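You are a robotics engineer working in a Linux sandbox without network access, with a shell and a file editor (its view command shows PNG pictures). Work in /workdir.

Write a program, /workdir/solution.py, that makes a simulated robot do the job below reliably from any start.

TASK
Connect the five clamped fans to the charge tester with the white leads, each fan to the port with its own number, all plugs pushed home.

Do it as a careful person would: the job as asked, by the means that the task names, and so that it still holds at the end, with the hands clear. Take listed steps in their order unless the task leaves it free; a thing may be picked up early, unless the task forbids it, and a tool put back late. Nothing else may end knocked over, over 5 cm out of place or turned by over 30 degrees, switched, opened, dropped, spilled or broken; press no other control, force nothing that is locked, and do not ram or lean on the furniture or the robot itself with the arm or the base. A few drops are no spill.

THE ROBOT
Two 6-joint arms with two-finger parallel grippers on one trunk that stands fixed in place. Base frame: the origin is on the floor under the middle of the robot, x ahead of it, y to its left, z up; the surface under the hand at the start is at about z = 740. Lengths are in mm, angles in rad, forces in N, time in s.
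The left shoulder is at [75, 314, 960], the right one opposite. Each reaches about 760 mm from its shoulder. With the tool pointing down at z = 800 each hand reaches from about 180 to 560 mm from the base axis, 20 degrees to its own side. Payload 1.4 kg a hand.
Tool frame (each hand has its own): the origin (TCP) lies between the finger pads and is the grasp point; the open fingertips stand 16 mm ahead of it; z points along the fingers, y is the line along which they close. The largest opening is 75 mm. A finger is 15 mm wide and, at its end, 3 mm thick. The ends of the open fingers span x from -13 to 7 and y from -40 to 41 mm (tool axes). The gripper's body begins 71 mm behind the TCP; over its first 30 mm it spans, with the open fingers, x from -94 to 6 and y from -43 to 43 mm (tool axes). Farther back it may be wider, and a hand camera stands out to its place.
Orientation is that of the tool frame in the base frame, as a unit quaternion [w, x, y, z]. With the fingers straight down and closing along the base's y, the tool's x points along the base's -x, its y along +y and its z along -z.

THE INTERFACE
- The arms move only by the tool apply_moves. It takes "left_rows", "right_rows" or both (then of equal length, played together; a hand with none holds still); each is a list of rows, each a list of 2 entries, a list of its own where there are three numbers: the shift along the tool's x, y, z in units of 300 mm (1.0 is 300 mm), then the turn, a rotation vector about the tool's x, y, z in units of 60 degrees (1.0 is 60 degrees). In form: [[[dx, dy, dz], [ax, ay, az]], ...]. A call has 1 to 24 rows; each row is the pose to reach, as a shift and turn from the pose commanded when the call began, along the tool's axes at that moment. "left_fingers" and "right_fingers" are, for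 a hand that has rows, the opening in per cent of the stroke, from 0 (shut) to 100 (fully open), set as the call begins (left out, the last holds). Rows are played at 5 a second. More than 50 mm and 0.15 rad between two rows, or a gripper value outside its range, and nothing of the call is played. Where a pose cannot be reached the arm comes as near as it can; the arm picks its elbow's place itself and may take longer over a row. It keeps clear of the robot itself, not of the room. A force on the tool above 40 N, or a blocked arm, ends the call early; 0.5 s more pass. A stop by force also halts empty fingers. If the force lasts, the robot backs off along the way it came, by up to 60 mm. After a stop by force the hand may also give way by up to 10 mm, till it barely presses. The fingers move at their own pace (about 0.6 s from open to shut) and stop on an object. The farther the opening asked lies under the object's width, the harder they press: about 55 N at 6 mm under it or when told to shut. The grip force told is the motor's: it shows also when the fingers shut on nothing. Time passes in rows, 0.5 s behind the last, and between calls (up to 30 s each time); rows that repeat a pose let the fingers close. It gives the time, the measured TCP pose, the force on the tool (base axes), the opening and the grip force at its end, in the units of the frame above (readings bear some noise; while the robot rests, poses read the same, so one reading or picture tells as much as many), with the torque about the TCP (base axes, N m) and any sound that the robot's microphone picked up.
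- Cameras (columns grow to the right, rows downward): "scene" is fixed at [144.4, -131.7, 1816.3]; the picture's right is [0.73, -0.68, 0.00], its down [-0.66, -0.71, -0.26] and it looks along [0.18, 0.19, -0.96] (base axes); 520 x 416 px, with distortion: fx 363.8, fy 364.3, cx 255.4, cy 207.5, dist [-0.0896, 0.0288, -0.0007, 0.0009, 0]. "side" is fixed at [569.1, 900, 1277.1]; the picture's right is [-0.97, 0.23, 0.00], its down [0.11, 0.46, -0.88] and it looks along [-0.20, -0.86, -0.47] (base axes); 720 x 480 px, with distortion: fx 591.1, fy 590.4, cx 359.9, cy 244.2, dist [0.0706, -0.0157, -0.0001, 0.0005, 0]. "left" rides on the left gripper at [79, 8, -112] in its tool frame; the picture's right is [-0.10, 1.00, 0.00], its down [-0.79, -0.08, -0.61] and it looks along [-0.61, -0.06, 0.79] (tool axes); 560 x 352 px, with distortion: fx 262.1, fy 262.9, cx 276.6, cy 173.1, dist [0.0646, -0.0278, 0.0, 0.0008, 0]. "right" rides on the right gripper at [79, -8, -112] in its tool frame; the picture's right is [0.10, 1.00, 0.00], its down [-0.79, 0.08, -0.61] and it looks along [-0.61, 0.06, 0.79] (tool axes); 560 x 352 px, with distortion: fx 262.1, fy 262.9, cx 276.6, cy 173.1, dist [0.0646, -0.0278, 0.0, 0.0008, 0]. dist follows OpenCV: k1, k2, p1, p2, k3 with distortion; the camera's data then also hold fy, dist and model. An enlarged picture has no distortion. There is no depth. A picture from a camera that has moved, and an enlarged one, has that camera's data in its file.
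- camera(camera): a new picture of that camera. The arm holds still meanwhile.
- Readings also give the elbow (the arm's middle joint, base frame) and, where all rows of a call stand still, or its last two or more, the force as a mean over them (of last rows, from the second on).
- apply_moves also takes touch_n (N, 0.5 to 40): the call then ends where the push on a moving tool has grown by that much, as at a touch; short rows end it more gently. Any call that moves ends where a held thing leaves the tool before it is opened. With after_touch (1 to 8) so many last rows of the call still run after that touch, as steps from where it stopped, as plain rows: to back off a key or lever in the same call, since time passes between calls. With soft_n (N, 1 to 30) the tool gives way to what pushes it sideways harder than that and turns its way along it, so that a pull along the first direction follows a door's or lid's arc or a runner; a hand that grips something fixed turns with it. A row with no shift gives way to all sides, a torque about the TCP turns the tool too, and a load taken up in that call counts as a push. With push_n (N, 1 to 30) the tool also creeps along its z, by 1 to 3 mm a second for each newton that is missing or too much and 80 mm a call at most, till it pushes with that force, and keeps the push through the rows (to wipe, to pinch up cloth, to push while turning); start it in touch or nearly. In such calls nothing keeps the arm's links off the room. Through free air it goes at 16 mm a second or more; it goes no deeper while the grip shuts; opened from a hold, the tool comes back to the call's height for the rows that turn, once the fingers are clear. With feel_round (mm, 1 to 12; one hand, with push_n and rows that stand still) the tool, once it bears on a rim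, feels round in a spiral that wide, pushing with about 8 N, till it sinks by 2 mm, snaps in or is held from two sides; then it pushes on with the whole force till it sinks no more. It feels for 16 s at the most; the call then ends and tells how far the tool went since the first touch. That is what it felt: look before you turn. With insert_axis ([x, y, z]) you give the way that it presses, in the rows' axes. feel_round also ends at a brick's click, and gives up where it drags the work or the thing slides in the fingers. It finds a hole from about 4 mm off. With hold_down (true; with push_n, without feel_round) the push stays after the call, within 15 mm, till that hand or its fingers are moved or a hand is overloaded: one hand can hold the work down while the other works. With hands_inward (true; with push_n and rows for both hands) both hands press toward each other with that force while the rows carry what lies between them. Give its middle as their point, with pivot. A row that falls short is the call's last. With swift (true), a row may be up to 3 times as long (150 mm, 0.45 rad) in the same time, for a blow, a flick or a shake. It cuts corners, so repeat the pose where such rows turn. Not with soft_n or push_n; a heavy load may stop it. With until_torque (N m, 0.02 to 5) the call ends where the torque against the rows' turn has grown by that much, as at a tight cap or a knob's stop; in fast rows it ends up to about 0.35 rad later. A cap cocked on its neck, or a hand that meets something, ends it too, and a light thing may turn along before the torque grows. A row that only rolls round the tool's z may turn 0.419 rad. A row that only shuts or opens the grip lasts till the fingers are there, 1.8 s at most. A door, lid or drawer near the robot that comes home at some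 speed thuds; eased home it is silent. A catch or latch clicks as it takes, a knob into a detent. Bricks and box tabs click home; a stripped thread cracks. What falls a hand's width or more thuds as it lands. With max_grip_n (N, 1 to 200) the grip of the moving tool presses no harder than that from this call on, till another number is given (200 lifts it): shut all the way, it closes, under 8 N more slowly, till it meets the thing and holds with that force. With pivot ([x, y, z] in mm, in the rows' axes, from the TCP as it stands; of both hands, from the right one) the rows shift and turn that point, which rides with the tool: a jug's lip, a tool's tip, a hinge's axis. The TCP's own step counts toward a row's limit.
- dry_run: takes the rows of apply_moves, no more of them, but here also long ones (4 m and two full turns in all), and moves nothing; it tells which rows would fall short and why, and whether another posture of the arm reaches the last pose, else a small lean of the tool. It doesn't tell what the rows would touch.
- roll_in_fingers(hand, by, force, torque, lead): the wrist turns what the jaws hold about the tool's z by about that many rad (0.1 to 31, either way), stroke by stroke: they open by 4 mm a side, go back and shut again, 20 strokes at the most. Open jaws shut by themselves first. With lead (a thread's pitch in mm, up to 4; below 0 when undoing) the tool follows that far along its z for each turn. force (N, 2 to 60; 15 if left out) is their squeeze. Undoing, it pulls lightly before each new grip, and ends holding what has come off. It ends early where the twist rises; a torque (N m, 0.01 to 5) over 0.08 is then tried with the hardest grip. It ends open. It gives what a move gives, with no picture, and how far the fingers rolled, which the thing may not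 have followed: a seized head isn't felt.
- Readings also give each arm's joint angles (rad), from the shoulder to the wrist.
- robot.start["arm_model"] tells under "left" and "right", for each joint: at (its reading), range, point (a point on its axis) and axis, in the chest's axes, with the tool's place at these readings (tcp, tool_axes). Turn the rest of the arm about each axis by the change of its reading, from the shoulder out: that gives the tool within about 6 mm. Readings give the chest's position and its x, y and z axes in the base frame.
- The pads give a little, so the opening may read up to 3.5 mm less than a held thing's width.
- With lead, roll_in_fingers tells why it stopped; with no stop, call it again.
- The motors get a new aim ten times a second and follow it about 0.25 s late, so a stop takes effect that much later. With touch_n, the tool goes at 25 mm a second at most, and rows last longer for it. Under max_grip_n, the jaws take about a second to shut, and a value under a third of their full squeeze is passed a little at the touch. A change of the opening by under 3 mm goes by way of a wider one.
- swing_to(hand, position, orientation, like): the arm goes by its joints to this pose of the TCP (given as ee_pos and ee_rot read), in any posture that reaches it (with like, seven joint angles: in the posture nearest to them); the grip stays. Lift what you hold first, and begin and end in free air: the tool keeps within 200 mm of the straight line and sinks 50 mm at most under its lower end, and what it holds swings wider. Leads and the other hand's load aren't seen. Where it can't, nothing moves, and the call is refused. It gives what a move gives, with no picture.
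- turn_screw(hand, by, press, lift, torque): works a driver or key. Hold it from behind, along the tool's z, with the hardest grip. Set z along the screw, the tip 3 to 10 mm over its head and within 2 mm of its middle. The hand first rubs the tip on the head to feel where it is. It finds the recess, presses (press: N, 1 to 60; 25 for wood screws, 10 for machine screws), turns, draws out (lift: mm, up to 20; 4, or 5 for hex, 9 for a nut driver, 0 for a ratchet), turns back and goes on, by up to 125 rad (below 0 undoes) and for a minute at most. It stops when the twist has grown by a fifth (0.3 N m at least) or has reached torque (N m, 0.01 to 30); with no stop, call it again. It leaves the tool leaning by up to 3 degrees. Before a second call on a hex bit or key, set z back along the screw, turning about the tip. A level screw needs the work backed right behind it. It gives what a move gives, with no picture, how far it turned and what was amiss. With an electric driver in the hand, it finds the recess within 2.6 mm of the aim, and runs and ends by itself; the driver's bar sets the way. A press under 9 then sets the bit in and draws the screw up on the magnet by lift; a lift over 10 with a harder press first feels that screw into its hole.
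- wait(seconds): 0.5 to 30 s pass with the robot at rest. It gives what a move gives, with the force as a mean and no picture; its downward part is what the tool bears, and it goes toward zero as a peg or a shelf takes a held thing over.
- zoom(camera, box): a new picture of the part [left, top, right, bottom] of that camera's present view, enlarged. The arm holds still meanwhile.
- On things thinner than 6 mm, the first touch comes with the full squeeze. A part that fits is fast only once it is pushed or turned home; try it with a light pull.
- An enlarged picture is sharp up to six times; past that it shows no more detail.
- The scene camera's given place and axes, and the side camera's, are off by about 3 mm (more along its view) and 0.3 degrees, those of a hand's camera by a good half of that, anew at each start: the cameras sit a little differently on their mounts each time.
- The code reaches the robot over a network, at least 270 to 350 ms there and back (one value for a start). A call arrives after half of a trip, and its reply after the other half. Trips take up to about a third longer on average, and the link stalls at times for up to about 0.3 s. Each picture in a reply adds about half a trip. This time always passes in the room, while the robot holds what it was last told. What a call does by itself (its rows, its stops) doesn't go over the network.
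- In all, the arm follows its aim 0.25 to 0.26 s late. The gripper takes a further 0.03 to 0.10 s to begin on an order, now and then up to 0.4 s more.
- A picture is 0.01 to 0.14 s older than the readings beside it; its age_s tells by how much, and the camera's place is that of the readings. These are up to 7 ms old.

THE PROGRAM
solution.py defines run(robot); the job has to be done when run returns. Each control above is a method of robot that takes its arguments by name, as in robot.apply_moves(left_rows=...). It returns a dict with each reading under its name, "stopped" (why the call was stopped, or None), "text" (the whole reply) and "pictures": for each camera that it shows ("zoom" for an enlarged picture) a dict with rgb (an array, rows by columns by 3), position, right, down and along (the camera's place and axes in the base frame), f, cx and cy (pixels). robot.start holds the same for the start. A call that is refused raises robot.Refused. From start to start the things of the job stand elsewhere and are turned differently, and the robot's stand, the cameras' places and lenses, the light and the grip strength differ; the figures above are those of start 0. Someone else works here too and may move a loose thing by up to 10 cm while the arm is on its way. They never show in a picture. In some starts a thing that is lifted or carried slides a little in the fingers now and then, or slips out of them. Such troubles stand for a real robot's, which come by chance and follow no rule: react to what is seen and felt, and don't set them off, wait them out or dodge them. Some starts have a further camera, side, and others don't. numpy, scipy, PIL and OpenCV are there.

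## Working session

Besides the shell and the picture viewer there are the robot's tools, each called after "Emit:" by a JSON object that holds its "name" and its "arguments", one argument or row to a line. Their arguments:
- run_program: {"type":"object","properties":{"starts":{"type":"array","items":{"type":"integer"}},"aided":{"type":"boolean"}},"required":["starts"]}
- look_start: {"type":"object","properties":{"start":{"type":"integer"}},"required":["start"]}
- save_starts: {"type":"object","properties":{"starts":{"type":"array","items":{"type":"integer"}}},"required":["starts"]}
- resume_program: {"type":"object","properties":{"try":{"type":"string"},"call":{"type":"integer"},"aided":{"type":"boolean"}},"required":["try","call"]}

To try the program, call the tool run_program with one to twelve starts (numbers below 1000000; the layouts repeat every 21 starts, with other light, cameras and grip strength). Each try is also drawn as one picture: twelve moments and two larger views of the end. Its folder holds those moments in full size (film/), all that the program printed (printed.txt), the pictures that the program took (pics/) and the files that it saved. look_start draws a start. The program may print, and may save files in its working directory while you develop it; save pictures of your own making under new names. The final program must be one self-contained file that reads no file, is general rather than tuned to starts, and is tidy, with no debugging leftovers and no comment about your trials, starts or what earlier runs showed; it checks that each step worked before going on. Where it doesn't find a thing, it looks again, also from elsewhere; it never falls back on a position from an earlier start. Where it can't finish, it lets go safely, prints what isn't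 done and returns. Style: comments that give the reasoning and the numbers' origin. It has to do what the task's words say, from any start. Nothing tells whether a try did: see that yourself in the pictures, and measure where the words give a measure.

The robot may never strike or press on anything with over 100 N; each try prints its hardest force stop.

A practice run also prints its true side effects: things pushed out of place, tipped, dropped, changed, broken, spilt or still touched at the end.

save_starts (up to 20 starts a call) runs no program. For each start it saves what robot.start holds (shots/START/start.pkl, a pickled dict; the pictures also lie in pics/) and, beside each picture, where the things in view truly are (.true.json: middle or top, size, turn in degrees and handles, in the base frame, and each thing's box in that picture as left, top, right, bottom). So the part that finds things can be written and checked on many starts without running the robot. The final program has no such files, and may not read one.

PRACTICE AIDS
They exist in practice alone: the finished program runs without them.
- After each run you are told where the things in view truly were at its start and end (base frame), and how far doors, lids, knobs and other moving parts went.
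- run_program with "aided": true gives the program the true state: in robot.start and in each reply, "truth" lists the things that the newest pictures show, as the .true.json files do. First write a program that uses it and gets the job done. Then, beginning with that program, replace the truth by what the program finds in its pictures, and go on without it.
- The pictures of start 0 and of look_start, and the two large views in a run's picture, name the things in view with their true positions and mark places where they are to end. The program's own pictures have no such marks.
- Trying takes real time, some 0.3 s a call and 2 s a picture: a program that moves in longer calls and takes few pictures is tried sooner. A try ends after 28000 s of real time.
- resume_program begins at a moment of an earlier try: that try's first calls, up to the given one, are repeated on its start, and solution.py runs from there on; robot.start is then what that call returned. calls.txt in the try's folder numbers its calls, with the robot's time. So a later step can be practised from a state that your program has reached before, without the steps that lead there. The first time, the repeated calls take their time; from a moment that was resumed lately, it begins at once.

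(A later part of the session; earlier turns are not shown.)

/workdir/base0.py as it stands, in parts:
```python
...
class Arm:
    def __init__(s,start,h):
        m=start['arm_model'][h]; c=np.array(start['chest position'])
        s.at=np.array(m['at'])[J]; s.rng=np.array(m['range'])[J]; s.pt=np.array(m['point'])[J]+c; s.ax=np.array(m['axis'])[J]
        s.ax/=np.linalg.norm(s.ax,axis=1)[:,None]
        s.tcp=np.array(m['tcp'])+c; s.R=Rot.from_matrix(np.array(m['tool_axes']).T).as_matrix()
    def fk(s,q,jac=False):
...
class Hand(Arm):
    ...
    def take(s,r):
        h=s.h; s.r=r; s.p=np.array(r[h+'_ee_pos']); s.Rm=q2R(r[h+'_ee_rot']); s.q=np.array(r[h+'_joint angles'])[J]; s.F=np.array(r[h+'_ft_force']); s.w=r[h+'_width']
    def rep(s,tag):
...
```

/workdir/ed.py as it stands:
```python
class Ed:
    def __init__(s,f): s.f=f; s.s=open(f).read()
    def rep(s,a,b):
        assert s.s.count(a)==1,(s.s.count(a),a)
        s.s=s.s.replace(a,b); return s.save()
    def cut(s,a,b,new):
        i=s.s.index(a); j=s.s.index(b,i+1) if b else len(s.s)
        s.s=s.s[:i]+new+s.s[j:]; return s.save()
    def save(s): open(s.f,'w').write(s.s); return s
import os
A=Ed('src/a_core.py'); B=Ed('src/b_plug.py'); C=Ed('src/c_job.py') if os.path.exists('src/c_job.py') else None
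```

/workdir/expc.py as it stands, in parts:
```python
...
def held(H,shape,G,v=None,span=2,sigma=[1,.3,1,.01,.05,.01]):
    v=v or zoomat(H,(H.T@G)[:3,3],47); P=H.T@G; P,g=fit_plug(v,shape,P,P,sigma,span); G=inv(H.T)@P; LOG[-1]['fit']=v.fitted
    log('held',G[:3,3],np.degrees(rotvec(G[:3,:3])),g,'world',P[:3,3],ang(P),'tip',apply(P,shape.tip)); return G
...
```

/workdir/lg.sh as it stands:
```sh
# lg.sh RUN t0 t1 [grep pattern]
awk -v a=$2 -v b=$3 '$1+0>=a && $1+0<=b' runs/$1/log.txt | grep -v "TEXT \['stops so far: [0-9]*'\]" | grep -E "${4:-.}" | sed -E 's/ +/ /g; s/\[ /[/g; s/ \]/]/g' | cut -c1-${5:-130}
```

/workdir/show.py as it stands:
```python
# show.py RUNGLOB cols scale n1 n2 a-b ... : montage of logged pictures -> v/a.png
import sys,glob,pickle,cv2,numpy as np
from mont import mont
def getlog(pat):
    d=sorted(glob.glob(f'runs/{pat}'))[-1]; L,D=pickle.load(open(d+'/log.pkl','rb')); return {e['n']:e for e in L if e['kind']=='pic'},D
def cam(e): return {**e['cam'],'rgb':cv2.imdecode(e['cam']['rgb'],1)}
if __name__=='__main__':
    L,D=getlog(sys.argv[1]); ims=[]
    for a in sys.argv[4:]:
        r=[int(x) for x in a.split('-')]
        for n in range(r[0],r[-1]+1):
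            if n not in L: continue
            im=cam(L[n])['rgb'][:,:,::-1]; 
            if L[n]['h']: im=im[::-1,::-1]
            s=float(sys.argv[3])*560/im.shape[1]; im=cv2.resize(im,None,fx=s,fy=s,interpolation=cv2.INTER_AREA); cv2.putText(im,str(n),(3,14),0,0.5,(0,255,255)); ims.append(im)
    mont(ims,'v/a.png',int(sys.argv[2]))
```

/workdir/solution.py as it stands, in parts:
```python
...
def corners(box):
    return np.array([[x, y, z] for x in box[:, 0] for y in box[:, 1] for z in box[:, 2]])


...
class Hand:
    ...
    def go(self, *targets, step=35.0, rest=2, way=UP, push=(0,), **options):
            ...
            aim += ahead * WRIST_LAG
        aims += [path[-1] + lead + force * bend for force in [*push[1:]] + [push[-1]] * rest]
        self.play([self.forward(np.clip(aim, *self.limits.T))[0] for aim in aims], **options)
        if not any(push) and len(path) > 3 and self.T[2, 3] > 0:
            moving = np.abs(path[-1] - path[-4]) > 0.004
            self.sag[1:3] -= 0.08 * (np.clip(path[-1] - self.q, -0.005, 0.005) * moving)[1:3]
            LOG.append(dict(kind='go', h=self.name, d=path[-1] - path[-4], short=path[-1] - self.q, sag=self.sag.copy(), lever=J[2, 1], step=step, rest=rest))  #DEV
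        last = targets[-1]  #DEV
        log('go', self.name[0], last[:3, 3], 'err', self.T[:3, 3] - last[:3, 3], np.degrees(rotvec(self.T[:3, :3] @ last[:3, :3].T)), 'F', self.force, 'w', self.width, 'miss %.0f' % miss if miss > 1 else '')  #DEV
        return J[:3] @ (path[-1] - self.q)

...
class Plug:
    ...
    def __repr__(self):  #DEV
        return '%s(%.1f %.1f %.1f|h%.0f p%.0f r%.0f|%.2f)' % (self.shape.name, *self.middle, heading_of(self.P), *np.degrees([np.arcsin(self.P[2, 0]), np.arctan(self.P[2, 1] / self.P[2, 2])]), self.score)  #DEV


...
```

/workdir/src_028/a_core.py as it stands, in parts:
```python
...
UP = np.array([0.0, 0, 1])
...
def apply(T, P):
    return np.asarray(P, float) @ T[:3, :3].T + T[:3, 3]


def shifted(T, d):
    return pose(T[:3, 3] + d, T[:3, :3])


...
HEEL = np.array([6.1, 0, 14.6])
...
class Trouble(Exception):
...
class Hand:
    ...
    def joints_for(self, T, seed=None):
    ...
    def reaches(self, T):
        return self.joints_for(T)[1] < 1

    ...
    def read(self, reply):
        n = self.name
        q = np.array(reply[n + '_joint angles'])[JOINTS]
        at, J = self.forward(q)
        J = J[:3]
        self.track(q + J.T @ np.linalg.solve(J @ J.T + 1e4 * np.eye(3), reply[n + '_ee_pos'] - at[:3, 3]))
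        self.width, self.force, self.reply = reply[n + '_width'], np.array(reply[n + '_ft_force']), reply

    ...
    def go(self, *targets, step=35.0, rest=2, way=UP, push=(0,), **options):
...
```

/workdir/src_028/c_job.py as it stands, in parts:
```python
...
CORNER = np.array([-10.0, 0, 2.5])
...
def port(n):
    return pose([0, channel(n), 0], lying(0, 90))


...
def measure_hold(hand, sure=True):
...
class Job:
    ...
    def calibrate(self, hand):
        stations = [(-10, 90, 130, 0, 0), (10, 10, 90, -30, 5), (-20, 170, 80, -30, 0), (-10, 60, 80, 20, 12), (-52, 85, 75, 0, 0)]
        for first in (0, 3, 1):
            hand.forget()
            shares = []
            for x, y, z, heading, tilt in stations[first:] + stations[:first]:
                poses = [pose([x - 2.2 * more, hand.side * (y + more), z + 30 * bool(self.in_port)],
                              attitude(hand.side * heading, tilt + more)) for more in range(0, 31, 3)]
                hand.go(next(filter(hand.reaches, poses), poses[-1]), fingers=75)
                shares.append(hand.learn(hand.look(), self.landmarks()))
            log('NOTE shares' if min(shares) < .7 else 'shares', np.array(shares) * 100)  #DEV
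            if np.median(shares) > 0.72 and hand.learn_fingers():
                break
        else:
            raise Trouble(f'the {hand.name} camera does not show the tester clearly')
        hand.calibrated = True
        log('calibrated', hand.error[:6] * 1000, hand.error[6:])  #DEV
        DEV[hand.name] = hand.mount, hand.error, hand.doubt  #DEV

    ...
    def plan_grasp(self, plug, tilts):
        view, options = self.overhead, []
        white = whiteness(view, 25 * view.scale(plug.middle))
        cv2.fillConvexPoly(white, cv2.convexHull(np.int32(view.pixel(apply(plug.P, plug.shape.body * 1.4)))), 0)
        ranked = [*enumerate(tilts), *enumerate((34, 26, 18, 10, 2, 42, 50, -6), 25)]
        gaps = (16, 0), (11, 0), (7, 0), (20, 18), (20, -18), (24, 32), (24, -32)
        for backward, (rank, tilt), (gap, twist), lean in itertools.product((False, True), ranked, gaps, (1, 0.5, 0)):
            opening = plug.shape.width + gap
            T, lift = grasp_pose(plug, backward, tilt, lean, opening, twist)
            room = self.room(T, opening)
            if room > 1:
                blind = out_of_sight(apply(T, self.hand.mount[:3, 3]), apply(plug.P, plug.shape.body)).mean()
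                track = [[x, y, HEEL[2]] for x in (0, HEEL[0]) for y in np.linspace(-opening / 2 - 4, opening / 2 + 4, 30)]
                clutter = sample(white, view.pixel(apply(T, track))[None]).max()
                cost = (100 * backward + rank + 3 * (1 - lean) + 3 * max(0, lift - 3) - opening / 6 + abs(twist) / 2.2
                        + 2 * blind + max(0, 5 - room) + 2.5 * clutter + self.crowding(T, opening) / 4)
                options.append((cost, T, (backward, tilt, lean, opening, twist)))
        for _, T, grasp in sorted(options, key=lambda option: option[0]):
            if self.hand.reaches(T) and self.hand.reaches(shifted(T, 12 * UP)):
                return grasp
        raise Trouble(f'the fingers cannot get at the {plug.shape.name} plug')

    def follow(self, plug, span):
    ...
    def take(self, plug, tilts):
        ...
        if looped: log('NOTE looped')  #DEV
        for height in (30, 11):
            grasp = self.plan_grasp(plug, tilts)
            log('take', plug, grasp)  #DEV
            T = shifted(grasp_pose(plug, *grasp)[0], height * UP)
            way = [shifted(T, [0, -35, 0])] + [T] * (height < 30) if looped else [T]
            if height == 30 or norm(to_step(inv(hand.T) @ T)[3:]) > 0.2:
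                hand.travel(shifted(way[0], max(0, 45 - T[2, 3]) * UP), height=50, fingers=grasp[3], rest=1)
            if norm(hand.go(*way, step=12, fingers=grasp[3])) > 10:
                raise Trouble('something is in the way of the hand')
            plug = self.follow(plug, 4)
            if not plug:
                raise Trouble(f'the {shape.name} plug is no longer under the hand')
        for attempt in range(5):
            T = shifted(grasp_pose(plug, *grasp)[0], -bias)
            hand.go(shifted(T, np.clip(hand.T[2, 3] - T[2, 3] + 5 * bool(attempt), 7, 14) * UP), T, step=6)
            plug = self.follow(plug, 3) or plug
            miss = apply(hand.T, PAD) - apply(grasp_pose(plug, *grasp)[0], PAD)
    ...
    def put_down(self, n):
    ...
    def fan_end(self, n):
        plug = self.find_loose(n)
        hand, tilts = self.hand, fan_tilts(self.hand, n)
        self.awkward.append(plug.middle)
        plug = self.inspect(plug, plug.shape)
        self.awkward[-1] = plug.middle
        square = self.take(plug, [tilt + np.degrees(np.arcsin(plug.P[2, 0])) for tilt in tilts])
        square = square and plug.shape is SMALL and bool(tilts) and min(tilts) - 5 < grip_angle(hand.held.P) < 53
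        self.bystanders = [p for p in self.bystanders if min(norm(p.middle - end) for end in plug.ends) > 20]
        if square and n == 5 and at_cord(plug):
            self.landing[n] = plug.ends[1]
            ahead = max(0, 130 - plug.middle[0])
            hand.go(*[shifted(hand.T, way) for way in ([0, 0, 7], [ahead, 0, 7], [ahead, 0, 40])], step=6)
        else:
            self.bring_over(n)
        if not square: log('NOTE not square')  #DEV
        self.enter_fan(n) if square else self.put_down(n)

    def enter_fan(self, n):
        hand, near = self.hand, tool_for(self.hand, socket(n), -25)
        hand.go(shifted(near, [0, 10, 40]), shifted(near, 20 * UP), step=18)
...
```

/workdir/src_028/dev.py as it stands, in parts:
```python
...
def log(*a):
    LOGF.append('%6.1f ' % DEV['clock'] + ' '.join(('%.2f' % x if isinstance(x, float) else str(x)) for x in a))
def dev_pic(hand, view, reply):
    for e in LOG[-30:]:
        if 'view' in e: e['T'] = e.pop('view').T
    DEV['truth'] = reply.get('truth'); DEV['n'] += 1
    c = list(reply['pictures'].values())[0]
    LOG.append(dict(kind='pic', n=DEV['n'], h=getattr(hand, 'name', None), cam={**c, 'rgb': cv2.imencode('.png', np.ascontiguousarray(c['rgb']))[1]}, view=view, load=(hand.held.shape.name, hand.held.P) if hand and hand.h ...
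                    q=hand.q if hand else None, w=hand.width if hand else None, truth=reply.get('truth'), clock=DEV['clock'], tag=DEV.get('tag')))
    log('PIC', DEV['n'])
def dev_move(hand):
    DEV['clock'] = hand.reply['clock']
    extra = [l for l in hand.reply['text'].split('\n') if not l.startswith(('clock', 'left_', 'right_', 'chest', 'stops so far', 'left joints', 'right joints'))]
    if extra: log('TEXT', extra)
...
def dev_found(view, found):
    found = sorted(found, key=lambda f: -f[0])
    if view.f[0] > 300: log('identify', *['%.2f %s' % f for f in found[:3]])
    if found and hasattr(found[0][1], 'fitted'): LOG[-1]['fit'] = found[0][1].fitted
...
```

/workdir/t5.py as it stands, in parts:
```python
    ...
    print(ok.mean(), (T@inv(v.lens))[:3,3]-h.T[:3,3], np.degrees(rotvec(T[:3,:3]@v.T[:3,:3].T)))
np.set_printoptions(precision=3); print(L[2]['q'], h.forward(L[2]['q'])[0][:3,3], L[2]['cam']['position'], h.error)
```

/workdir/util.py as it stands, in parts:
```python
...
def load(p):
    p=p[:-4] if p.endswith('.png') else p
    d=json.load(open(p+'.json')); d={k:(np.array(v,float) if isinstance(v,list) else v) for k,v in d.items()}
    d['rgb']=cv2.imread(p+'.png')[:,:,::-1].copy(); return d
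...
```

```bash
cd /workdir && sh lg.sh 028_start168 898 1110 'take|miss|gripped|hold|pivot|lined|push|TROUB|TEXT|===|seat|follow' 170; echo; sh lg.sh 028_start62 424 850 'take|gripped|TROUB|NOTE|===|scan' 200
```

```text
 898.4 === port_end 1
 906.7 take wide(126.1 151.1 -29.5|h-29 p-3 r2|0.97) (False, 28, 1, 32.2, 0)
 914.5 follow wide(128.0 152.6 -30.3|h-31 p-7 r0|1.00)
 914.5 take wide(128.0 152.6 -30.3|h-31 p-7 r0|1.00) (False, 28, 1, 32.2, 0)
 917.6 follow wide(141.6 157.1 -31.9|h-30 p-0 r0|1.00)
 921.0 follow wide(142.3 161.8 -35.0|h-33 p-0 r-1|0.21)
 921.0 miss -1.31 [-2. -0.8 0.7]
 923.5 gripped 1.40
 923.5 TROUBLE the fingers stopped at 1.4 mm, which is not a wide plug 
 933.4 seat small(164.1 140.9 16.1|h-3 p0 r0|0.91) [-4.5 0.9 -0.]
 933.4 === lay_again 1
 942.6 regripped 11.10
 951.3 TEXT ['heard: pop']
 989.9 hold small(101.6 140.3 14.8|h0 p6 r1|0.86) [-0.3 0.3 13.5] 27.65 was [0.1 0. 12.9] 34.00 corner [7.4 0.2 6.6]
 995.4 lined up [-3.5 -1.3 -1.] 0
 999.9 push 3 [1.2 -0.4 1.2]
1001.9 push 6 [2.9 -0.1 1.6]
1005.1 push 9 [3. 0.2 1.2]
1008.9 TEXT ['heard: snap']
1008.9 push 13 [6.8 1.1 1.4]
1014.9 === port_end 1
1022.4 take wide(148.4 198.8 -30.8|h15 p-1 r0|1.00) (False, 28, 1, 32.2, 0)
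1029.9 follow wide(148.8 198.5 -31.4|h15 p-0 r0|1.00)
1029.9 take wide(148.8 198.5 -31.4|h15 p-0 r0|1.00) (False, 28, 1, 32.2, 0)
1033.2 follow wide(148.8 197.8 -31.6|h15 p0 r0|1.00)
1035.7 follow wide(149.2 197.7 -32.1|h15 p0 r0|1.00)
1035.7 miss -0.68 [-0.8 0.3 1.]
1037.8 gripped 14.60
1040.2 hold wide(149.1 198.1 -3.1|h15 p0 r0|0.79) [-6. 0. 17.3] 27.98 was [-6.5 -0. 17.8] 27.62 corner [1.6 0.1 10.4]
1052.1 pivot 1.40 34.98 [-1.3 -0.1 -6.9]
1054.3 pivot 1.69 37.98 [-1.2 -0.2 -7.7]
1056.5 pivot 2.16 43.98 [-1.2 0.4 -7.7]
1059.4 pivot 2.50 69.98 [-1.3 -0.8 -11.3]
1063.2 pivot 1.84 96.98 [-1.2 -0.6 -6.2]
1067.3 hold wide(-88.7 154.8 18.9|h179 p-84 r-1|1.00) [5.7 0.1 21.] 96.61 was [5.3 0. 20.1] 96.98 corner [2.1 0.1 11.4]
1074.6 lined up [-2.3 0.3 1.] 0
1078.7 push 3 [2.8 0.4 -0.]
1080.5 push 6 [4.1 0.4 0.1]
1083.7 push 9 [5.1 0.6 -0.5]
1087.5 TEXT ['heard: snap']
1087.5 push 13 [9.2 0.3 -0.]
1091.9 push 16 [9.5 0.1 -0.1]
1100.2 seat small(168.4 140.0 16.2|h0 p-0 r-0|1.00) [-0.3 -0. 0.1]
1103.4 seat small(168.6 140.1 16.2|h0 p-0 r0|1.00) [-0.1 0.1 0.1]
1107.5 seat small(168.6 70.3 16.2|h0 p-0 r1|1.00) [-0. 0.3 0.1]

 424.9 === fan_end 3
 456.4 scan [105. 25.] []
 464.0 scan (100, 190) [wide(169.7 383.6 -31.0|h-22 p-1 r2|1.00), small(33.1 245.6 -29.9|h5 p-1 r-2|0.97), small(153.4 344.4 -31.2|h-25 p1 r1|1.00)]
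 470.8 scan [33.1 245.6 -29.9] [wide(167.0 381.6 -30.4|h-26 p1 r1|1.00), small(50.6 456.8 -30.7|h13 p0 r2|1.00), wide(26.9 286.7 -30.8|h5 p-0 r-0|0.98), small(31.1 244.6 -31.1|h5 p-0 r1|1.00)]
 470.8 take small(30.7 245.2 -30.0|h5 p-1 r1|1.00) (False, 34, 1, 28.6, 0)
 480.7 take small(32.7 245.1 -31.5|h5 p-1 r0|1.00) (False, 34, 1, 28.6, 0)
 491.3 gripped 11.20
 522.9 NOTE not square
 534.1 === fan_end 3
 544.6 scan [105. 40.] [wide(107.2 71.6 -26.3|h-4 p-22 r-1|1.00), wide(170.3 385.9 -31.4|h-28 p1 r2|1.00), small(109.7 40.9 -25.7|h12 p-18 r0|1.00), small(154.1 346.1 -31.5|h-28 p1 r2|1.00)]
 550.7 scan (100, -190) [wide(107.4 72.2 -26.6|h-3 p-21 r3|1.00), small(110.9 42.1 -28.4|h15 p-20 r2|0.98)]
 556.8 scan [109.7 40.9 -25.7] [wide(106.6 71.1 -25.4|h-4 p-21 r-0|0.98), wide(170.6 387.8 -31.3|h-28 p1 r1|1.00), small(110.9 40.7 -27.6|h13 p-21 r-1|0.95), small(154.0 347.7 -31.4|h-29 p1 r2|1.00)]
 556.8 take small(109.7 40.7 -25.7|h13 p-19 r-0|1.00) (False, np.float64(15.439204792160936), 1, 28.6, 0)
 564.3 TROUBLE something is in the way of the hand 
 570.8 === fan_end 3
 573.9 scan [105. 40.] [wide(107.0 71.6 -26.1|h-3 p-22 r-1|1.00), wide(170.9 386.8 -31.8|h-27 p1 r1|1.00), small(111.2 40.5 -28.0|h12 p-21 r-1|1.00), small(154.0 346.2 -31.4|h-28 p1 r2|1.00)]
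 579.1 scan (100, -190) [wide(107.4 71.9 -26.3|h-3 p-21 r3|1.00), small(110.6 41.7 -28.0|h15 p-20 r2|1.00)]
 585.4 scan [107.4 71.9 -26.3] [wide(106.9 71.5 -26.1|h-6 p-22 r-1|0.96), small(109.3 41.3 -25.6|h12 p-19 r-0|0.99)]
 585.4 take wide(106.5 71.9 -25.7|h-6 p-23 r-0|0.89) (False, np.float64(19.006306245567036), 1, 32.2, 0)
 593.5 take wide(105.3 75.9 -27.0|h-5 p-22 r1|0.91) (False, np.float64(19.006306245567036), 1, 32.2, 0)
 604.4 gripped 15.00
 635.5 NOTE not square
 647.4 === fan_end 3
 650.3 scan [120. 47.] [wide(118.3 42.8 -26.4|h-17 p-22 r-0|0.95), small(93.3 -8.5 -27.6|h-20 p-22 r-2|1.00), small(154.3 346.3 -31.5|h-27 p1 r2|1.00)]
 655.7 scan (100, -190) [wide(119.3 42.8 -26.9|h-19 p-15 r0|1.00), small(93.5 -5.8 -28.7|h-21 p-24 r-0|1.00)]
 663.2 scan [93.5 -5.8 -28.7] [wide(117.9 42.7 -26.1|h-17 p-21 r-0|0.96), small(93.2 -8.5 -27.4|h-19 p-22 r-1|0.98)]
 663.2 take small(92.0 -7.7 -25.0|h-20 p-25 r-0|1.00) (False, np.float64(9.182319257098229), 1, 28.6, 0)
 670.7 take small(90.2 -4.7 -26.1|h-20 p-25 r0|1.00) (False, np.float64(9.182319257098229), 1, 28.6, 0)
 673.9 TROUBLE something is in the way of the hand 
 680.1 === fan_end 3
 683.7 scan [120. 47.] [wide(118.2 43.1 -26.5|h-17 p-22 r0|1.00), small(93.5 -8.5 -27.9|h-20 p-22 r-1|0.98), small(154.0 346.1 -31.2|h-28 p1 r2|1.00)]
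 689.1 scan (100, -190) [wide(121.2 47.6 -31.5|h-35 p-2 r2|0.94), small(93.5 -6.0 -28.6|h-21 p-23 r-0|1.00)]
 695.9 scan [121.2 47.6 -31.5] [wide(118.0 43.1 -26.3|h-19 p-20 r-1|0.96), small(93.7 -8.8 -27.6|h-19 p-23 r-1|0.96)]
 695.9 take wide(121.0 42.4 -27.1|h-20 p-5 r-0|0.91) (False, np.float64(29.478269746719388), 1, 32.2, 0)
 703.3 take wide(117.6 45.4 -28.8|h-19 p-14 r0|1.00) (False, np.float64(29.478269746719388), 1, 32.2, 0)
 711.3 gripped 15.00
 742.1 NOTE not square
 753.5 === fan_end 3
 756.8 scan [95. 47.] [wide(97.0 45.2 -26.1|h-6 p-22 r-2|1.00), wide(170.7 385.7 -31.4|h-28 p1 r2|1.00), small(88.5 -2.1 -27.3|h-14 p-23 r0|0.97), small(154.1 345.7 -31.4|h-28 p1 r2|1.00)]
 762.0 scan (100, -190) [wide(96.4 47.0 -26.5|h-6 p-23 r2|1.00), small(87.6 0.8 -28.3|h-20 p-24 r0|1.00)]
 768.0 scan [88.5 -2.1 -27.3] [wide(96.5 45.2 -25.7|h-6 p-22 r-1|0.98), small(87.9 -1.9 -27.2|h-15 p-23 r0|0.96)]
 768.0 take small(86.1 -1.2 -24.7|h-14 p-28 r0|1.00) (False, np.float64(6.089690347109045), 1, 28.6, 0)
 774.9 take small(85.3 2.3 -25.4|h-14 p-29 r-0|1.00) (False, np.float64(6.089690347109045), 1, 19.6, 0)
 786.0 gripped 11.40
 848.6 === port_end 3
```

```bash
cd /workdir && sh lg.sh 028_start62 550 571 'go |take|TROUB|TEXT|PIC' 170 | tail -12; sh lg.sh 028_start62 663 681 'go |take|TROUB|TEXT|PIC' 170 | tail -12;  sh lg.sh 028_start62 768 790 'go |take|TROUB|TEXT|miss' 170; python3 at.py 028_start62 'TROUBLE' 1,0 2 600 2>&1 | tail -1; cat at.py
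```

```text
 550.7 PIC 97
 550.7 PIC 98
 556.8 go r [88.8 36.3 56.4] err [-3.1 5.1 0.3] [0.1 -0.1 0.7] F [-0.5 -0.2 -1.5] w 30.30 
 556.8 PIC 99
 556.8 PIC 100
 556.8 take small(109.7 40.7 -25.7|h13 p-19 r-0|1.00) (False, np.float64(15.439204792160936), 1, 28.6, 0)
 561.9 go r [106.4 40. 45.] err [5. -1. 0.3] [1.1 -2.4 -0.1] F [0.9 0.2 1.2] w 28.30 miss 5
 564.3 go r [106.4 40. 16.8] err [-6.1 0.6 -15.3] [-0.4 0.5 0.4] F [1.8 1.2 1.3] w 28.30 miss 2
 564.3 TROUBLE something is in the way of the hand 
 564.3 PIC 101
 566.5 go r [100.3 40.6 1.5] err [0.4 0.4 1.] [0.1 -0.1 -0.2] F [1.8 1.2 0.1] w 28.30 
 570.8 go r [100.1 40.7 62.3] err [0.2 0.9 7.9] [1.2 -2.1 0.1] F [4. 1.6 -1.] w 32.20 miss 6
 663.2 PIC 116
 663.2 PIC 117
 663.2 take small(92.0 -7.7 -25.0|h-20 p-25 r-0|1.00) (False, np.float64(9.182319257098229), 1, 28.6, 0)
 668.2 go r [90.2 -7. 45.] err [2.3 -1.2 2.5] [0. -0.4 -0.5] F [1.9 1.4 0.2] w 28.60 
 670.7 go r [90.2 -7. 17.8] err [-3.2 0.2 -8.3] [-0.3 0.7 0.2] F [1.6 0.2 0.1] w 28.60 
 670.7 PIC 118
 670.7 take small(90.2 -4.7 -26.1|h-20 p-25 r0|1.00) (False, np.float64(9.182319257098229), 1, 28.6, 0)
 673.9 go r [88.4 -4.1 -2.3] err [-3.8 -0.9 -8.8] [-0.4 0.7 0.1] F [4.5 1.6 -1.1] w 28.60 
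 673.9 TROUBLE something is in the way of the hand 
 673.9 PIC 119
 676.0 go r [84.6 -5. -11.1] err [-0.2 0.1 -0.] [0. -0. 0.] F [1.7 -0.3 -1.1] w 28.60 
 680.1 go r [84.4 -3.9 49.] err [4.2 2. 16.6] [0.7 -1.6 -0.1] F [-2.3 -1. -0.6] w 32.60 
 768.0 go r [75.7 1.2 58.] err [-1.6 6.2 -0.2] [0.2 -0.4 0.7] F [2.7 2.2 0.5] w 30.00 
 768.0 take small(86.1 -1.2 -24.7|h-14 p-28 r0|1.00) (False, np.float64(6.089690347109045), 1, 28.6, 0)
 772.6 go r [84.9 -0.9 45.] err [4.5 -2. -6.6] [0.6 -1.5 -0.3] F [-3.3 -1.6 -0.8] w 29.00 miss 3
 774.9 go r [84.9 -0.9 18.2] err [4.5 3.1 0.7] [0.6 -1.2 0.2] F [-4. -2.9 -0.9] w 29.00 
 774.9 take small(85.3 2.3 -25.4|h-14 p-29 r-0|1.00) (False, np.float64(6.089690347109045), 1, 19.6, 0)
 778.3 go r [84.1 2.6 -1.5] err [-1. 0.6 -3.6] [0. 0.1 0.1] F [0.9 0.5 0.2] w 20.00 
 780.9 go r [84.1 2.8 -12.8] err [0.5 -0. -4.9] [-0.2 -0. -0.1] F [1.3 0.4 0.3] w 20.00 
 780.9 miss 2.62 [0.5 0.3 -4.7]
 783.9 go r [83.8 2.3 -10.9] err [-2.3 -1.6 -4.] [-0.2 0.4 -0.2] F [-3. -1.5 0.1] w 20.00 
 783.9 miss -1.60 [-3. -1.8 -1.2]
 788.7 go r [82. 1. 55.1] err [2.8 0.3 3.5] [0.9 -2.1 -0.1] F [2.2 0.6 -1.1] w 11.40 miss 4
4
# at.py RUNPREFIX PATTERN before cols width [max]: pictures just before log lines that match
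from show import *
import re
ims=[]
for d in sorted(glob.glob('runs/'+sys.argv[1]+'*')):
    lines=open(d+'/log.txt').read().split('\n'); pics=[]; L=None; k=0
    for l in lines:
        if ' PIC ' in l: pics.append(int(l.split()[-1]))
        elif re.search(sys.argv[2],l):
            k+=1
            if len(sys.argv)>6 and str(k) not in sys.argv[6].split(','): continue
            L=L or getlog(d[5:])[0]
            for b in sys.argv[3].split(','):
                n=pics[-1]+1-int(b)
                if n not in L: continue
                im=cam(L[n])['rgb'][:,:,::-1]
                if L[n]['h']: im=im[::-1,::-1]
                s=int(sys.argv[5])/im.shape[1]; im=cv2.resize(im,None,fx=s,fy=s,interpolation=cv2.INTER_AREA); cv2.putText(im,'%s:%d t%.0f'%(d.split('start')[1],n,L[n]['clock']),(3,14),0,0.5,(0,255,255)); ims.append(im)
print(len(ims)); mont(ims[:36],'v/a.png',int(sys.argv[4]))
```

```bash
cd /workdir && cat > t14.py <<'E'
import glob,pickle,numpy as np,sys
np.set_printoptions(precision=1,suppress=True,linewidth=200)
allr=[]
for run in sorted(glob.glob('runs/02[78]_*')):
    L,D=pickle.load(open(run+'/log.pkl','rb'))
    out=run[5:]+' %d'%D['B'][0,3]
    for h in ('right','left'):
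        g=[e for e in L if e['kind']=='go' and e['h']==h and e['rest']>=2 and e['step']<=20]
        o=[]
        for j in (0,1,2):
            v=np.array([e['short'][j]*np.sign(e['d'][j])*1000 for e in g if abs(e['d'][j])>0.003]+[0])
            o.append('%5.1f/%4.1f'%(np.median(v),v.std()))
        out+=' | '+' '.join(o)
        allr+=[(abs(e['lever']),e['short'][1]*np.sign(e['d'][1])*1000,e['step'],np.sign(e['d'][1]),abs(e['d'][1]),abs(e['d'][2])) for e in g if abs(e['d'][1])>0.003]
    print(out)
A=np.array(allr)
for lo in range(250,750,50):
    m=(A[:,0]>=lo)&(A[:,0]<lo+50)
    for s in (-1,1):
        k=m&(A[:,3]==s)
        if k.sum(): print(lo,s,k.sum(),np.percentile(A[k,1],[2,10,50,90,98]))
E
python3 t14.py
```

```text
027_start147 -399 |  -0.9/ 0.7   0.6/ 2.8  -2.5/ 4.5 |   1.0/ 2.2   0.4/ 3.2   0.1/ 5.3
027_start27 -394 |   0.0/ 1.2   1.4/ 3.3  -2.8/ 5.5 |  -0.5/ 1.7   0.3/ 2.6  -2.5/ 4.4
027_start29 -396 |  -0.5/ 1.5   0.9/ 3.9  -2.2/ 6.4 |  -0.7/ 2.3   1.7/ 3.8  -3.1/ 6.5
027_start31 -332 |   1.2/ 0.9   1.2/ 3.3  -2.0/ 3.2 |  -0.1/ 1.6   0.5/ 3.1  -1.7/ 4.0
027_start33 -342 |   0.6/ 1.9  -0.1/ 3.5  -0.2/ 5.1 |  -0.8/ 1.4   1.5/ 3.3  -1.7/ 5.7
027_start34 -394 |   0.0/ 1.2   0.4/ 3.7  -0.1/ 4.2 |  -1.2/ 1.3   1.3/ 3.6  -1.0/ 4.4
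027_start36 -390 |  -0.4/ 1.1   0.9/ 3.5  -2.6/ 5.1 |  -0.9/ 1.3  -0.0/ 2.9  -3.2/ 4.5
027_start44 -400 |  -1.3/ 1.7  -0.3/ 3.7  -1.8/ 7.9 |  -1.7/ 0.9  -0.1/ 5.8  -2.4/10.9
027_start46 -400 |   0.3/ 1.4   1.7/ 3.7  -1.9/ 5.5 |  -1.5/ 1.4   1.0/ 5.9  -0.9/10.6
027_start47 -348 |   0.0/ 1.6  -0.1/ 3.8  -2.3/ 5.0 |   0.3/ 1.8  -0.8/ 3.9  -2.1/ 5.0
027_start53 -447 |   0.2/ 0.6   1.3/ 3.8  -3.2/ 6.8 |  -0.0/ 1.2  -0.1/ 4.3  -2.2/ 5.9
027_start70 -381 |   0.0/ 1.0  -0.0/ 3.2   0.0/ 4.1 |  -0.4/ 1.3   0.2/ 3.6  -3.5/ 5.9
028_start168 -393 |  -2.5/ 1.7   1.3/ 3.6  -2.2/ 4.9 |   0.6/ 1.3   0.0/ 3.0  -2.8/ 5.8
028_start43 -397 |  -0.2/ 1.1   0.5/ 3.5  -2.0/ 5.5 |  -0.6/ 1.4  -0.2/ 3.2  -2.7/ 2.9
028_start44 -400 |  -1.0/ 1.5   1.5/ 4.4  -0.8/ 5.5 |  -1.6/ 1.7   0.1/ 4.1  -3.6/ 8.9
028_start56 -350 |  -0.6/ 1.9  -1.3/ 3.6  -2.0/ 3.5 |   0.7/ 1.0   1.2/ 3.5  -0.3/ 5.9
028_start58 -389 |   2.0/ 1.1   1.0/ 4.1  -3.6/ 6.8 |  -0.6/ 1.4   2.4/ 3.4  -2.2/ 3.8
028_start59 -351 |  -0.1/ 2.0   0.0/ 3.6  -2.0/ 3.9 |  -0.9/ 1.9   2.2/ 3.1   0.4/ 5.1
028_start60 -399 |  -1.3/ 1.4  -0.3/ 2.9  -1.8/ 3.3 |  -0.3/ 1.0   0.4/ 2.4  -2.4/ 4.2
028_start61 -389 |  -1.6/ 1.5   0.6/ 3.9  -2.5/ 3.5 |   0.4/ 1.5   0.8/ 3.5  -2.7/ 8.4
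028_start62 -451 |  -2.2/ 1.6  -0.0/ 4.1  -1.5/ 7.0 |  -2.1/ 1.3   0.3/ 5.7  -3.2/ 8.5
028_start65 -399 |  -2.6/ 2.2   0.0/ 2.2  -1.3/ 3.1 |  -1.6/ 1.3   1.5/ 3.8  -4.2/ 6.6
028_start66 -450 |  -0.7/ 0.9   2.0/ 2.8  -1.5/ 6.1 |  -1.3/ 1.3   2.9/ 2.7  -3.4/ 6.6
028_start72 -352 |  -0.6/ 1.4  -0.1/ 3.0  -0.2/ 3.5 |   0.9/ 1.2   0.2/ 3.1  -2.6/ 4.3
250 -1 46 [-4.4 -2.2  1.2  6.5  8.3]
250 1 19 [-5.6 -4.5  1.   4.7  7.2]
300 -1 70 [-1.   0.3  3.9  7.7  9. ]
300 1 48 [-3.7 -0.6  3.1  6.7  7.4]
350 -1 84 [-4.3 -2.4  3.7  8.1  9.4]
350 1 106 [-4.8 -2.2  1.3  5.4  8. ]
400 -1 152 [-6.  -2.9  0.8  6.  11.2]
400 1 167 [-6.2 -3.9  0.   4.5  7. ]
450 -1 132 [-4.1 -2.2  1.3  5.7  9.5]
450 1 266 [-6.2 -4.2 -0.8  3.4  5.6]
500 -1 100 [-7.6 -3.7  1.6  5.8  8.8]
500 1 189 [-7.6 -4.4 -0.3  3.9  6. ]
550 -1 19 [-8.9 -5.7  0.3  2.8  3.5]
550 1 72 [-13.   -6.7  -1.    4.    6.1]
600 -1 2 [-8.  -7.  -1.6  3.8  4.8]
```

```bash
cd /workdir && cat > t15.py <<'E'
import glob,re,numpy as np
rows=[]
for run in sorted(glob.glob('runs/02[45678]_*')):
    txt=open(run+'/log.txt').read()
    for seg in txt.split('===')[1:]:
        if not seg.startswith(' port_end'): continue
        h=re.findall(r'hold wide\(.*\|([\d.]+)\) \[.*?\] ([-\d.]+) was.*corner \[(.*?)\]',seg)
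        if not h: continue
        c=np.array(h[0][2].split(),float)
        t=re.search('TROUBLE (.*)',seg)
        rows.append((c[2],c[0],float(h[0][1]),len(h),t.group(1)[:50] if t else '',run[5:]+seg[9:11]))
rows.sort()
print(len(rows),np.percentile([r[0] for r in rows],[0,5,25,50,75,95,99]))
for r in rows:
    if r[0]>10.8 or r[4] or r[3]>3: print(r)
import collections; print(collections.Counter(r[3] for r in rows))
E
python3 t15.py
```

```text
240 [-3.2   3.7   4.6   5.2   5.8   9.92 11.3 ]
(np.float64(-3.2), np.float64(-0.9), 33.79, 2, 'the plug does not sit squarely in the fingers ', '025_start21 5')
(np.float64(11.0), np.float64(0.8), 27.63, 2, '', '028_start44 5')
(np.float64(11.3), np.float64(0.3), 28.11, 2, '', '028_start61 2')
(np.float64(11.3), np.float64(1.8), 27.9, 2, '', '025_start26 3')
(np.float64(11.4), np.float64(1.2), 27.65, 2, '', '027_start47 3')
(np.float64(16.1), np.float64(-3.5), 27.09, 2, 'the plug does not sit squarely in the fingers ', '028_start65 5')
Counter({2: 237, 3: 3})
```

```bash
cd /workdir && python3 - <<'E'
from ed import *
C.rep("""        for _, T, grasp in sorted(options, key=lambda option: option[0]):
            if self.hand.reaches(T) and self.hand.reaches(shifted(T, 12 * UP)):
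                return grasp
        raise Trouble(f'the fingers cannot get at the {plug.shape.name} plug')
""","""        least, best = np.inf, None
        for cost, T, grasp in sorted(options, key=lambda option: option[0]):
            if cost < least and self.hand.reaches(T):
                q, miss = self.hand.joints_for(shifted(T, 12 * UP))
                cost += 25 * max(0, 0.85 - q[2])
                if miss < 1 and cost < least:
                    least, best = cost, grasp
        if not best:
            raise Trouble(f'the fingers cannot get at the {plug.shape.name} plug')
        return best
""")
C.rep("""            if norm(hand.go(*way, step=12, fingers=grasp[3])) > 10:
""","""            lag = hand.go(*way, step=12, fingers=grasp[3])
            if norm([*lag[:2], min(lag[2], 0)]) > 10:
""")
C.rep("""        if not square:
            log('NOTE not square')  #DEV
            return self.put_down(n)
        measure_hold(hand)
""","""        if square:
            measure_hold(hand)
        if not square or apply(hand.held.P, CORNER)[2] > HEEL[2] - 1:
            log('NOTE not square')  #DEV
            return self.put_down(n)
""")
E
grep -E "TROUBLE" runs/02[245678]_*/log.txt | sed -E 's/runs\///; s/\/log.txt: */ /' | awk '{r=$1; t=$2; $1=""; $2=""; $3=""; k=$0; gsub(/[0-9.]+/,"#",k); c[k]++; if (!(k SUBSEP r in s)) {s[k,r]=1; w[k]=w[k] " " substr(r,2,2) ":" substr(r,10) "@" int(t)}} END {for (k in c) print c[k], k, w[k]}' | sort -rn | cut -c1-260
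```

```text
52    a pose was out of reach  22:10@247 22:14@1057 22:20@1120
23    the small plug is not where it was seen  22:14@621 22:15@561 22:8@909 24:19@850 24:24@451 25:21@1039 26:21@644
19    the fingers cannot get at the small plug  22:13@1040 22:20@525 24:13@480 24:19@957 25:21@1678 26:21@131 26:84@144 27:34@447
12    the wide plug is not where it was seen  22:0@108 22:20@407 24:19@1481 24:24@498 26:84@451 27:44@317
7    the fingers cannot get at the wide plug  22:13@180 22:19@1229 22:20@1191 24:19@281
6    the wide plug is no longer under the hand  22:18@740 25:21@283 27:44@708
5    the lead is caught  25:21@1294 26:21@104 26:84@119
5    something is in the way of the hand  22:13@1117 22:18@710 25:21@129 28:62@564
4    the fingers do not get down beside the wide plug  22:13@159 24:19@257 25:21@1658 27:36@164
4    stopped in row # (right hand): the arm was blocked; the commanded pose is now the measured one  25:21@1741
3    the small plug is no longer under the hand  25:21@1352
2    the plug does not sit squarely in the fingers  25:21@219 28:65@168
2    the left camera does not show the tester clearly  22:20@755
2    the fingers stopped at # mm, which is not a wide plug  26:21@452 28:168@923
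2    stopped in row # (right hand): the force on the tool passed its limit at # N (the readings are from after the stop); the commanded pose is now the measured one  22:20@1099 24:19@1249
1    the wide plug of lead # is not in sight  22:13@522
1    the small plug does not go into fan #  25:21@553
1    the fingers do not get down beside the small plug  22:13@775
1    stopped in row # (right hand): the held thing left the tool; the commanded pose is now the measured one  22:13@499
1    stopped in row # (left hand): the held thing left the tool; the commanded pose is now the measured one  28:58@584
1    stopped in row # (left hand): the arm was blocked (hand on something outside); the commanded pose is now the measured one  22:14@1028
```

```bash
cd /workdir && cp -r src src_028b && cat > src/a_core.py <<'E'
"""Connect the five clamped fans to the charge tester, each fan to the port with its own number.

The tester lies in front of the robot, its five ports facing up. Behind it the fans are clamped in a row, their sockets
facing the robot. Tester and clamp are screwed down as one bench and are numbered 1 to 5 from the left at the same
pitch, so fan n stands straight behind port n. Each lead has a small plug for a fan and a wide one for the tester.

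For one lead after another:
  1. Take a loose lead by its small plug and lift it till it hangs free. Lower it into the gap between tester and fans,
     so that its wide plug comes to lie in the open, and push the small plug into the fan.
  2. Take the wide plug, swivel it upright in the fingers against the tester's side (the wrist cannot tilt back far
     enough to do that), and push it into the port.
  3. Listen for each plug's snap, and look at both ends afterwards. Whatever is not home is done again.
The slack of a finished lead bows out to the right, so working from 5 to 1 keeps it away from the next one.

A mouth guides a plug in from about 3 mm off, but the arms' readings are off by more than that. So each hand learns its
error from pictures of the tester's print and the fans' sockets, and is brought to plugs and mouths by sight.

Positions are in mm in the bench frame, which is found anew each time: origin in the mouth of port 3, x toward the fans,
y to the left, z up. Poses are 4 x 4 matrices. Heading, tilt, dip, roll, twist and grip angle are in degrees, all other
angles in rad. The sizes of bench, plugs and fingers are measured from enlarged pictures of the hand cameras.
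"""
import itertools
from contextlib import suppress

import cv2
import numpy as np
from numpy.linalg import inv, norm
from scipy import ndimage as ndi
from scipy.spatial.transform import Rotation

# ------------------------------------------------------------------------------------------------------------ sizes

TABLE = -35.5                        # the tester stands 35.5 mm high
PITCH = 70.0                         # from port to port, and from fan to fan
SOCKET = np.array([178.6, 0, 16.1])  # the mouth of fan 3's socket
PORT_SIZE = 14, 6.4                  # width and height of the dark mouths
SOCKET_SIZE = 10, 3.6

# Boxes (lowest and highest corner) that the hand keeps off and that can block a camera's view.
TESTER = [[-43, -178, -40], [30.5, 178, 0]]
CORD = [[30, -168, -40], [56, -161, -15]]        # the tester's power cord arches from its back into the table
FIXTURE = [[[194, -191, -40], [380, 191, -25]],  # base plate
           [[200, -176, -40], [370, 176, 8]],    # cradles
           [[178, -162, 0], [310, 162, 32]],     # the fans' bodies
           [[224, -190, -30], [252, 190, 50]],   # clamp bar and knobs
           [[295, -172, 0], [362, 172, 58]]]     # the fans' heads
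SOLIDS = np.array([TESTER, CORD] + FIXTURE, float)

# The two corners of a fingertip, in the tool frame. The finger's edge runs straight back from the heel, which is on
# the camera's side, and slants away from the toe by 0.9 mm for each mm.
HEEL = np.array([6.1, 0, 14.6])
TOE = np.array([-4.8, 0, 14.6])
SLANT = 0.9

UP = np.array([0.0, 0, 1])


class Trouble(Exception):
    """A step did not work; the text says why."""


class Stopped(Trouble):
    """The robot ended a move early."""


# --------------------------------------------------------------------------------------------------------- geometry


def turn(v):
    return cv2.Rodrigues(np.asarray(v, float))[0]


def rotvec(R):
    return Rotation.from_matrix(R).as_rotvec()


def pose(p=(0, 0, 0), R=None):
    T = np.eye(4)
    T[:3, 3] = p
    if R is not None:
        T[:3, :3] = R
    return T


def apply(T, P):
    return np.asarray(P, float) @ T[:3, :3].T + T[:3, 3]


def shifted(T, d):
    return pose(T[:3, 3] + d, T[:3, :3])


def to_step(T):
    """A pose as six numbers: shift and rotation vector."""
    return np.r_[T[:3, 3], rotvec(T[:3, :3])]


def from_step(d):
    return pose(d[:3], turn(d[3:]))


def between(A, B, t):
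    return pose(A[:3, 3] * (1 - t) + B[:3, 3] * t, A[:3, :3] @ turn(t * rotvec(A[:3, :3].T @ B[:3, :3])))


def attitude(heading, tilt):
    """The tool's axes with the fingers tilted forward from straight down, and then turned to the left."""
    return turn([0, 0, np.radians(heading)]) @ turn([0, -np.radians(tilt), 0]) @ np.diag([-1.0, 1, -1])


def lying(heading, dip=0, roll=0):
    """The axes of a plug or a mouth: x the way that it goes in, y across its width."""
    return Rotation.from_euler('ZYX', [heading, dip, roll], degrees=True).as_matrix()


def placed(point, R, at):
    """The pose with axes R that brings this point of its own to a given place."""
    return pose(np.asarray(at, float) - R @ point, R)


def heading_of(P):
    return np.degrees(np.arctan2(P[1, 0], P[0, 0]))


def distance_to(boxes, P):
    """How far each point lies outside the nearest box, along that box's axes."""
    return np.maximum(boxes[:, 0] - P[:, None], P[:, None] - boxes[:, 1]).max(2).min(1)


def out_of_sight(eye, P):
    """Which points the bench hides. The last 2 % of the way do not count, so that its own surface can be seen."""
    t = (SOLIDS - eye) / (P - eye + 1e-9)[:, None, None]
    enter, leave = t.min(2).max(2), t.max(2).min(2)
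    return ((enter < leave) & (enter < 0.98) & (leave > 0)).any(1)


def outside(outline, uv):
    """How far each pixel lies outside the convex hull of an outline (below 0: inside)."""
    hull = cv2.convexHull(outline.astype(np.float32))[:, 0]
    sides = np.roll(hull, -1, 0) - hull
    normals = np.c_[sides[:, 1], -sides[:, 0]] / (norm(sides, axis=1)[:, None] + 1e-9)
    return ((uv[:, None] - hull) * normals).sum(2).max(1)


def finger_thickness(back):
    """A finger's thickness so far behind its tip: a thin wedge for 27 mm, then a steeper one."""
    return np.maximum(2.84 + 0.18 * back, 0.55 * back - 7)


def in_fingers(P, opening, margin):
    back, out = HEEL[2] - P[..., 2], np.abs(P[..., 1]) - opening / 2
    return ((back > -margin) & (out > -margin) & (out < margin + finger_thickness(back))
            & (P[..., 0] < HEEL[0] + margin) & (P[..., 0] > TOE[0] - SLANT * back - margin))


def hand_points(opening):
    """Points along the fingers' edges and round the camera's housing (tool frame), for checks of clearance."""
    back = np.r_[0:45:3, 45:86:8].astype(float)
    inner, rear, front = np.full_like(back, opening / 2), np.full_like(back, HEEL[0]), TOE[0] - SLANT * back
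    outer = inner + finger_thickness(back)
    lines = (rear, inner), (rear, outer), ((rear + front) / 2, outer), (front, inner), (front, inner + 3)
    fingers = [np.c_[x, s * y, HEEL[2] - back] for s in (-1, 1) for x, y in lines]
    ring = np.linspace(0, 2 * np.pi, 16)
    camera = [np.c_[85 + 22 * np.cos(ring), np.full_like(ring, y), 22 * np.sin(ring) - 119] for y in (-22, 0, 22)]
    return np.vstack(fingers + camera)


# ------------------------------------------------------------------------------------- pictures and fitting by edges


class View:
    """A picture with its camera. told is the camera's pose as the robot gives it, T its pose in the bench frame.

    A hand's picture also has lens (the camera's pose in the tool frame) and the fingers' opening.
    """

    def __init__(self, picture):
        self.rgb = np.ascontiguousarray(picture['rgb'])
        self.f = np.array([picture['f'], picture.get('fy', picture['f'])])
        self.c = np.array([picture['cx'], picture['cy']])
        self.dist = np.array(picture.get('dist', np.zeros(5)), float)
        axes = np.array([picture['right'], picture['down'], picture['along']]).T
        self.told = pose(picture['position'], Rotation.from_matrix(axes).as_matrix())
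        self.T, self.lens, self.opening = self.told, None, None
        self.h, self.w = self.rgb.shape[:2]
        self.gray = self.rgb.astype(np.float32) @ np.float32([.5, .25, .25])  # red parts white best from the green mat

    def project(self, X):
        """Pixels of points in the camera's frame. Points far outside are held at the rim, where the lens model ends."""
        z = np.maximum(X[..., 2], 1.0)
        x, y = np.clip(X[..., 0] / z, -1.5, 1.5), np.clip(X[..., 1] / z, -1.1, 1.1)
        k1, k2, p1, p2, k3 = self.dist
        r = x * x + y * y
        g = 1 + r * (k1 + r * (k2 + r * k3))
        return np.stack([x * g + 2 * p1 * x * y + p2 * (r + 2 * x * x),
                         y * g + p1 * (r + 2 * y * y) + 2 * p2 * x * y], -1) * self.f + self.c

    def pixel(self, P):
        return self.project(apply(inv(self.T), P))

    def on_level(self, uv, z):
        """The points at height z that these pixels show."""
        K = np.array([[self.f[0], 0, self.c[0]], [0, self.f[1], self.c[1]], [0, 0, 1]])
        flat = cv2.undistortPoints(np.array(uv, float).reshape(-1, 1, 2), K, self.dist).reshape(-1, 2)
        rays = np.c_[flat, np.ones(len(flat))] @ self.T[:3, :3].T
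        return self.T[:3, 3] + rays * (z - self.T[2, 3]) / np.minimum(rays[:, 2:], -0.01)

    def scale(self, P):
        """Pixels per mm at these points."""
        return self.f[0] / np.maximum(apply(inv(self.T), P)[..., 2], 1)

    def hidden(self, X):
        """Which points of the camera's frame lie behind the bench, or behind the gripper (60 to 170 mm away)."""
        reach = norm(X, axis=1)[:, None, None]
        way = apply(self.lens, X[:, None] / reach * (np.minimum(reach, 170) - np.arange(0, 110, 2.0)[:, None]))
        body = (way[..., 2] < -70) & (way[..., 0] < 27) & (np.abs(way[..., 1]) < 58)
        return (body | in_fingers(way, self.opening, 0.4)).any(1) | out_of_sight(self.T[:3, 3], apply(self.T, X))

    def inside(self, uv, margin=0):
        return ((uv[..., 0] >= margin) & (uv[..., 0] <= self.w - 1 - margin)
                & (uv[..., 1] >= margin) & (uv[..., 1] <= self.h - 1 - margin))


def sample(image, uv):
    uv = uv.astype(np.float32)
    return cv2.remap(image, uv[..., 0], uv[..., 1], cv2.INTER_LINEAR, borderMode=cv2.BORDER_REPLICATE)


# An edge model has a row for each point: its place (3), the edge's direction (3), the way to its lighter side (3),
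# and its kind, which is a thin dark line or a step from dark to light.
LINE, STEP = 0, 1


def edge(a, b, light, kind, spacing):
    a, b = np.array(a, float), np.array(b, float)
    count = max(2, int(norm(b - a) / spacing) + 1)
    return [np.r_[a + (b - a) * t, (b - a) / norm(b - a), light, kind] for t in np.linspace(0, 1, count)]


def tester_edges():
    """The frames printed round the ports (50.3 by 60.6 mm) and the rim of the top, without the rounded corners."""
    rows = []
    for y, s in itertools.product(PITCH * np.arange(-2, 3), (-1, 1)):
        rows += edge([s * 25.15, y - 24, 0], [s * 25.15, y + 24, 0], [s, 0, 0], LINE, 4)
        rows += edge([-19, y + s * 30.3, 0], [19, y + s * 30.3, 0], [0, s, 0], LINE, 4)
    (near, _, _), (far, end, _) = TESTER
    for x in (far, near):
        rows += edge([x, 6 - end, 0], [x, end - 6, 0], [-np.sign(x), 0, 0], STEP, 8)
    for s in (-1, 1):
        rows += edge([near + 5, s * end, 0], [far - 4.5, s * end, 0], [0, -s, 0], STEP, 6)
    return np.array(rows)


def socket_edges():
    """The rims of the fans' sockets, closely sampled, since near a fan they are all there is to go by."""
    rows, (width, height) = [], SOCKET_SIZE
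    for y, s in itertools.product(PITCH * np.arange(-2, 3), (-1, 1)):
        c = SOCKET + [0, y, 0]
        rows += edge(c + [0, -4.2, s * height / 2], c + [0, 4.2, s * height / 2], [0, 0, s], STEP, 0.6)
        rows += edge(c + [0, s * width / 2, -1.2], c + [0, s * width / 2, 1.2], [0, s, 0], STEP, 0.3)
    return np.array(rows)


def finger_edges():
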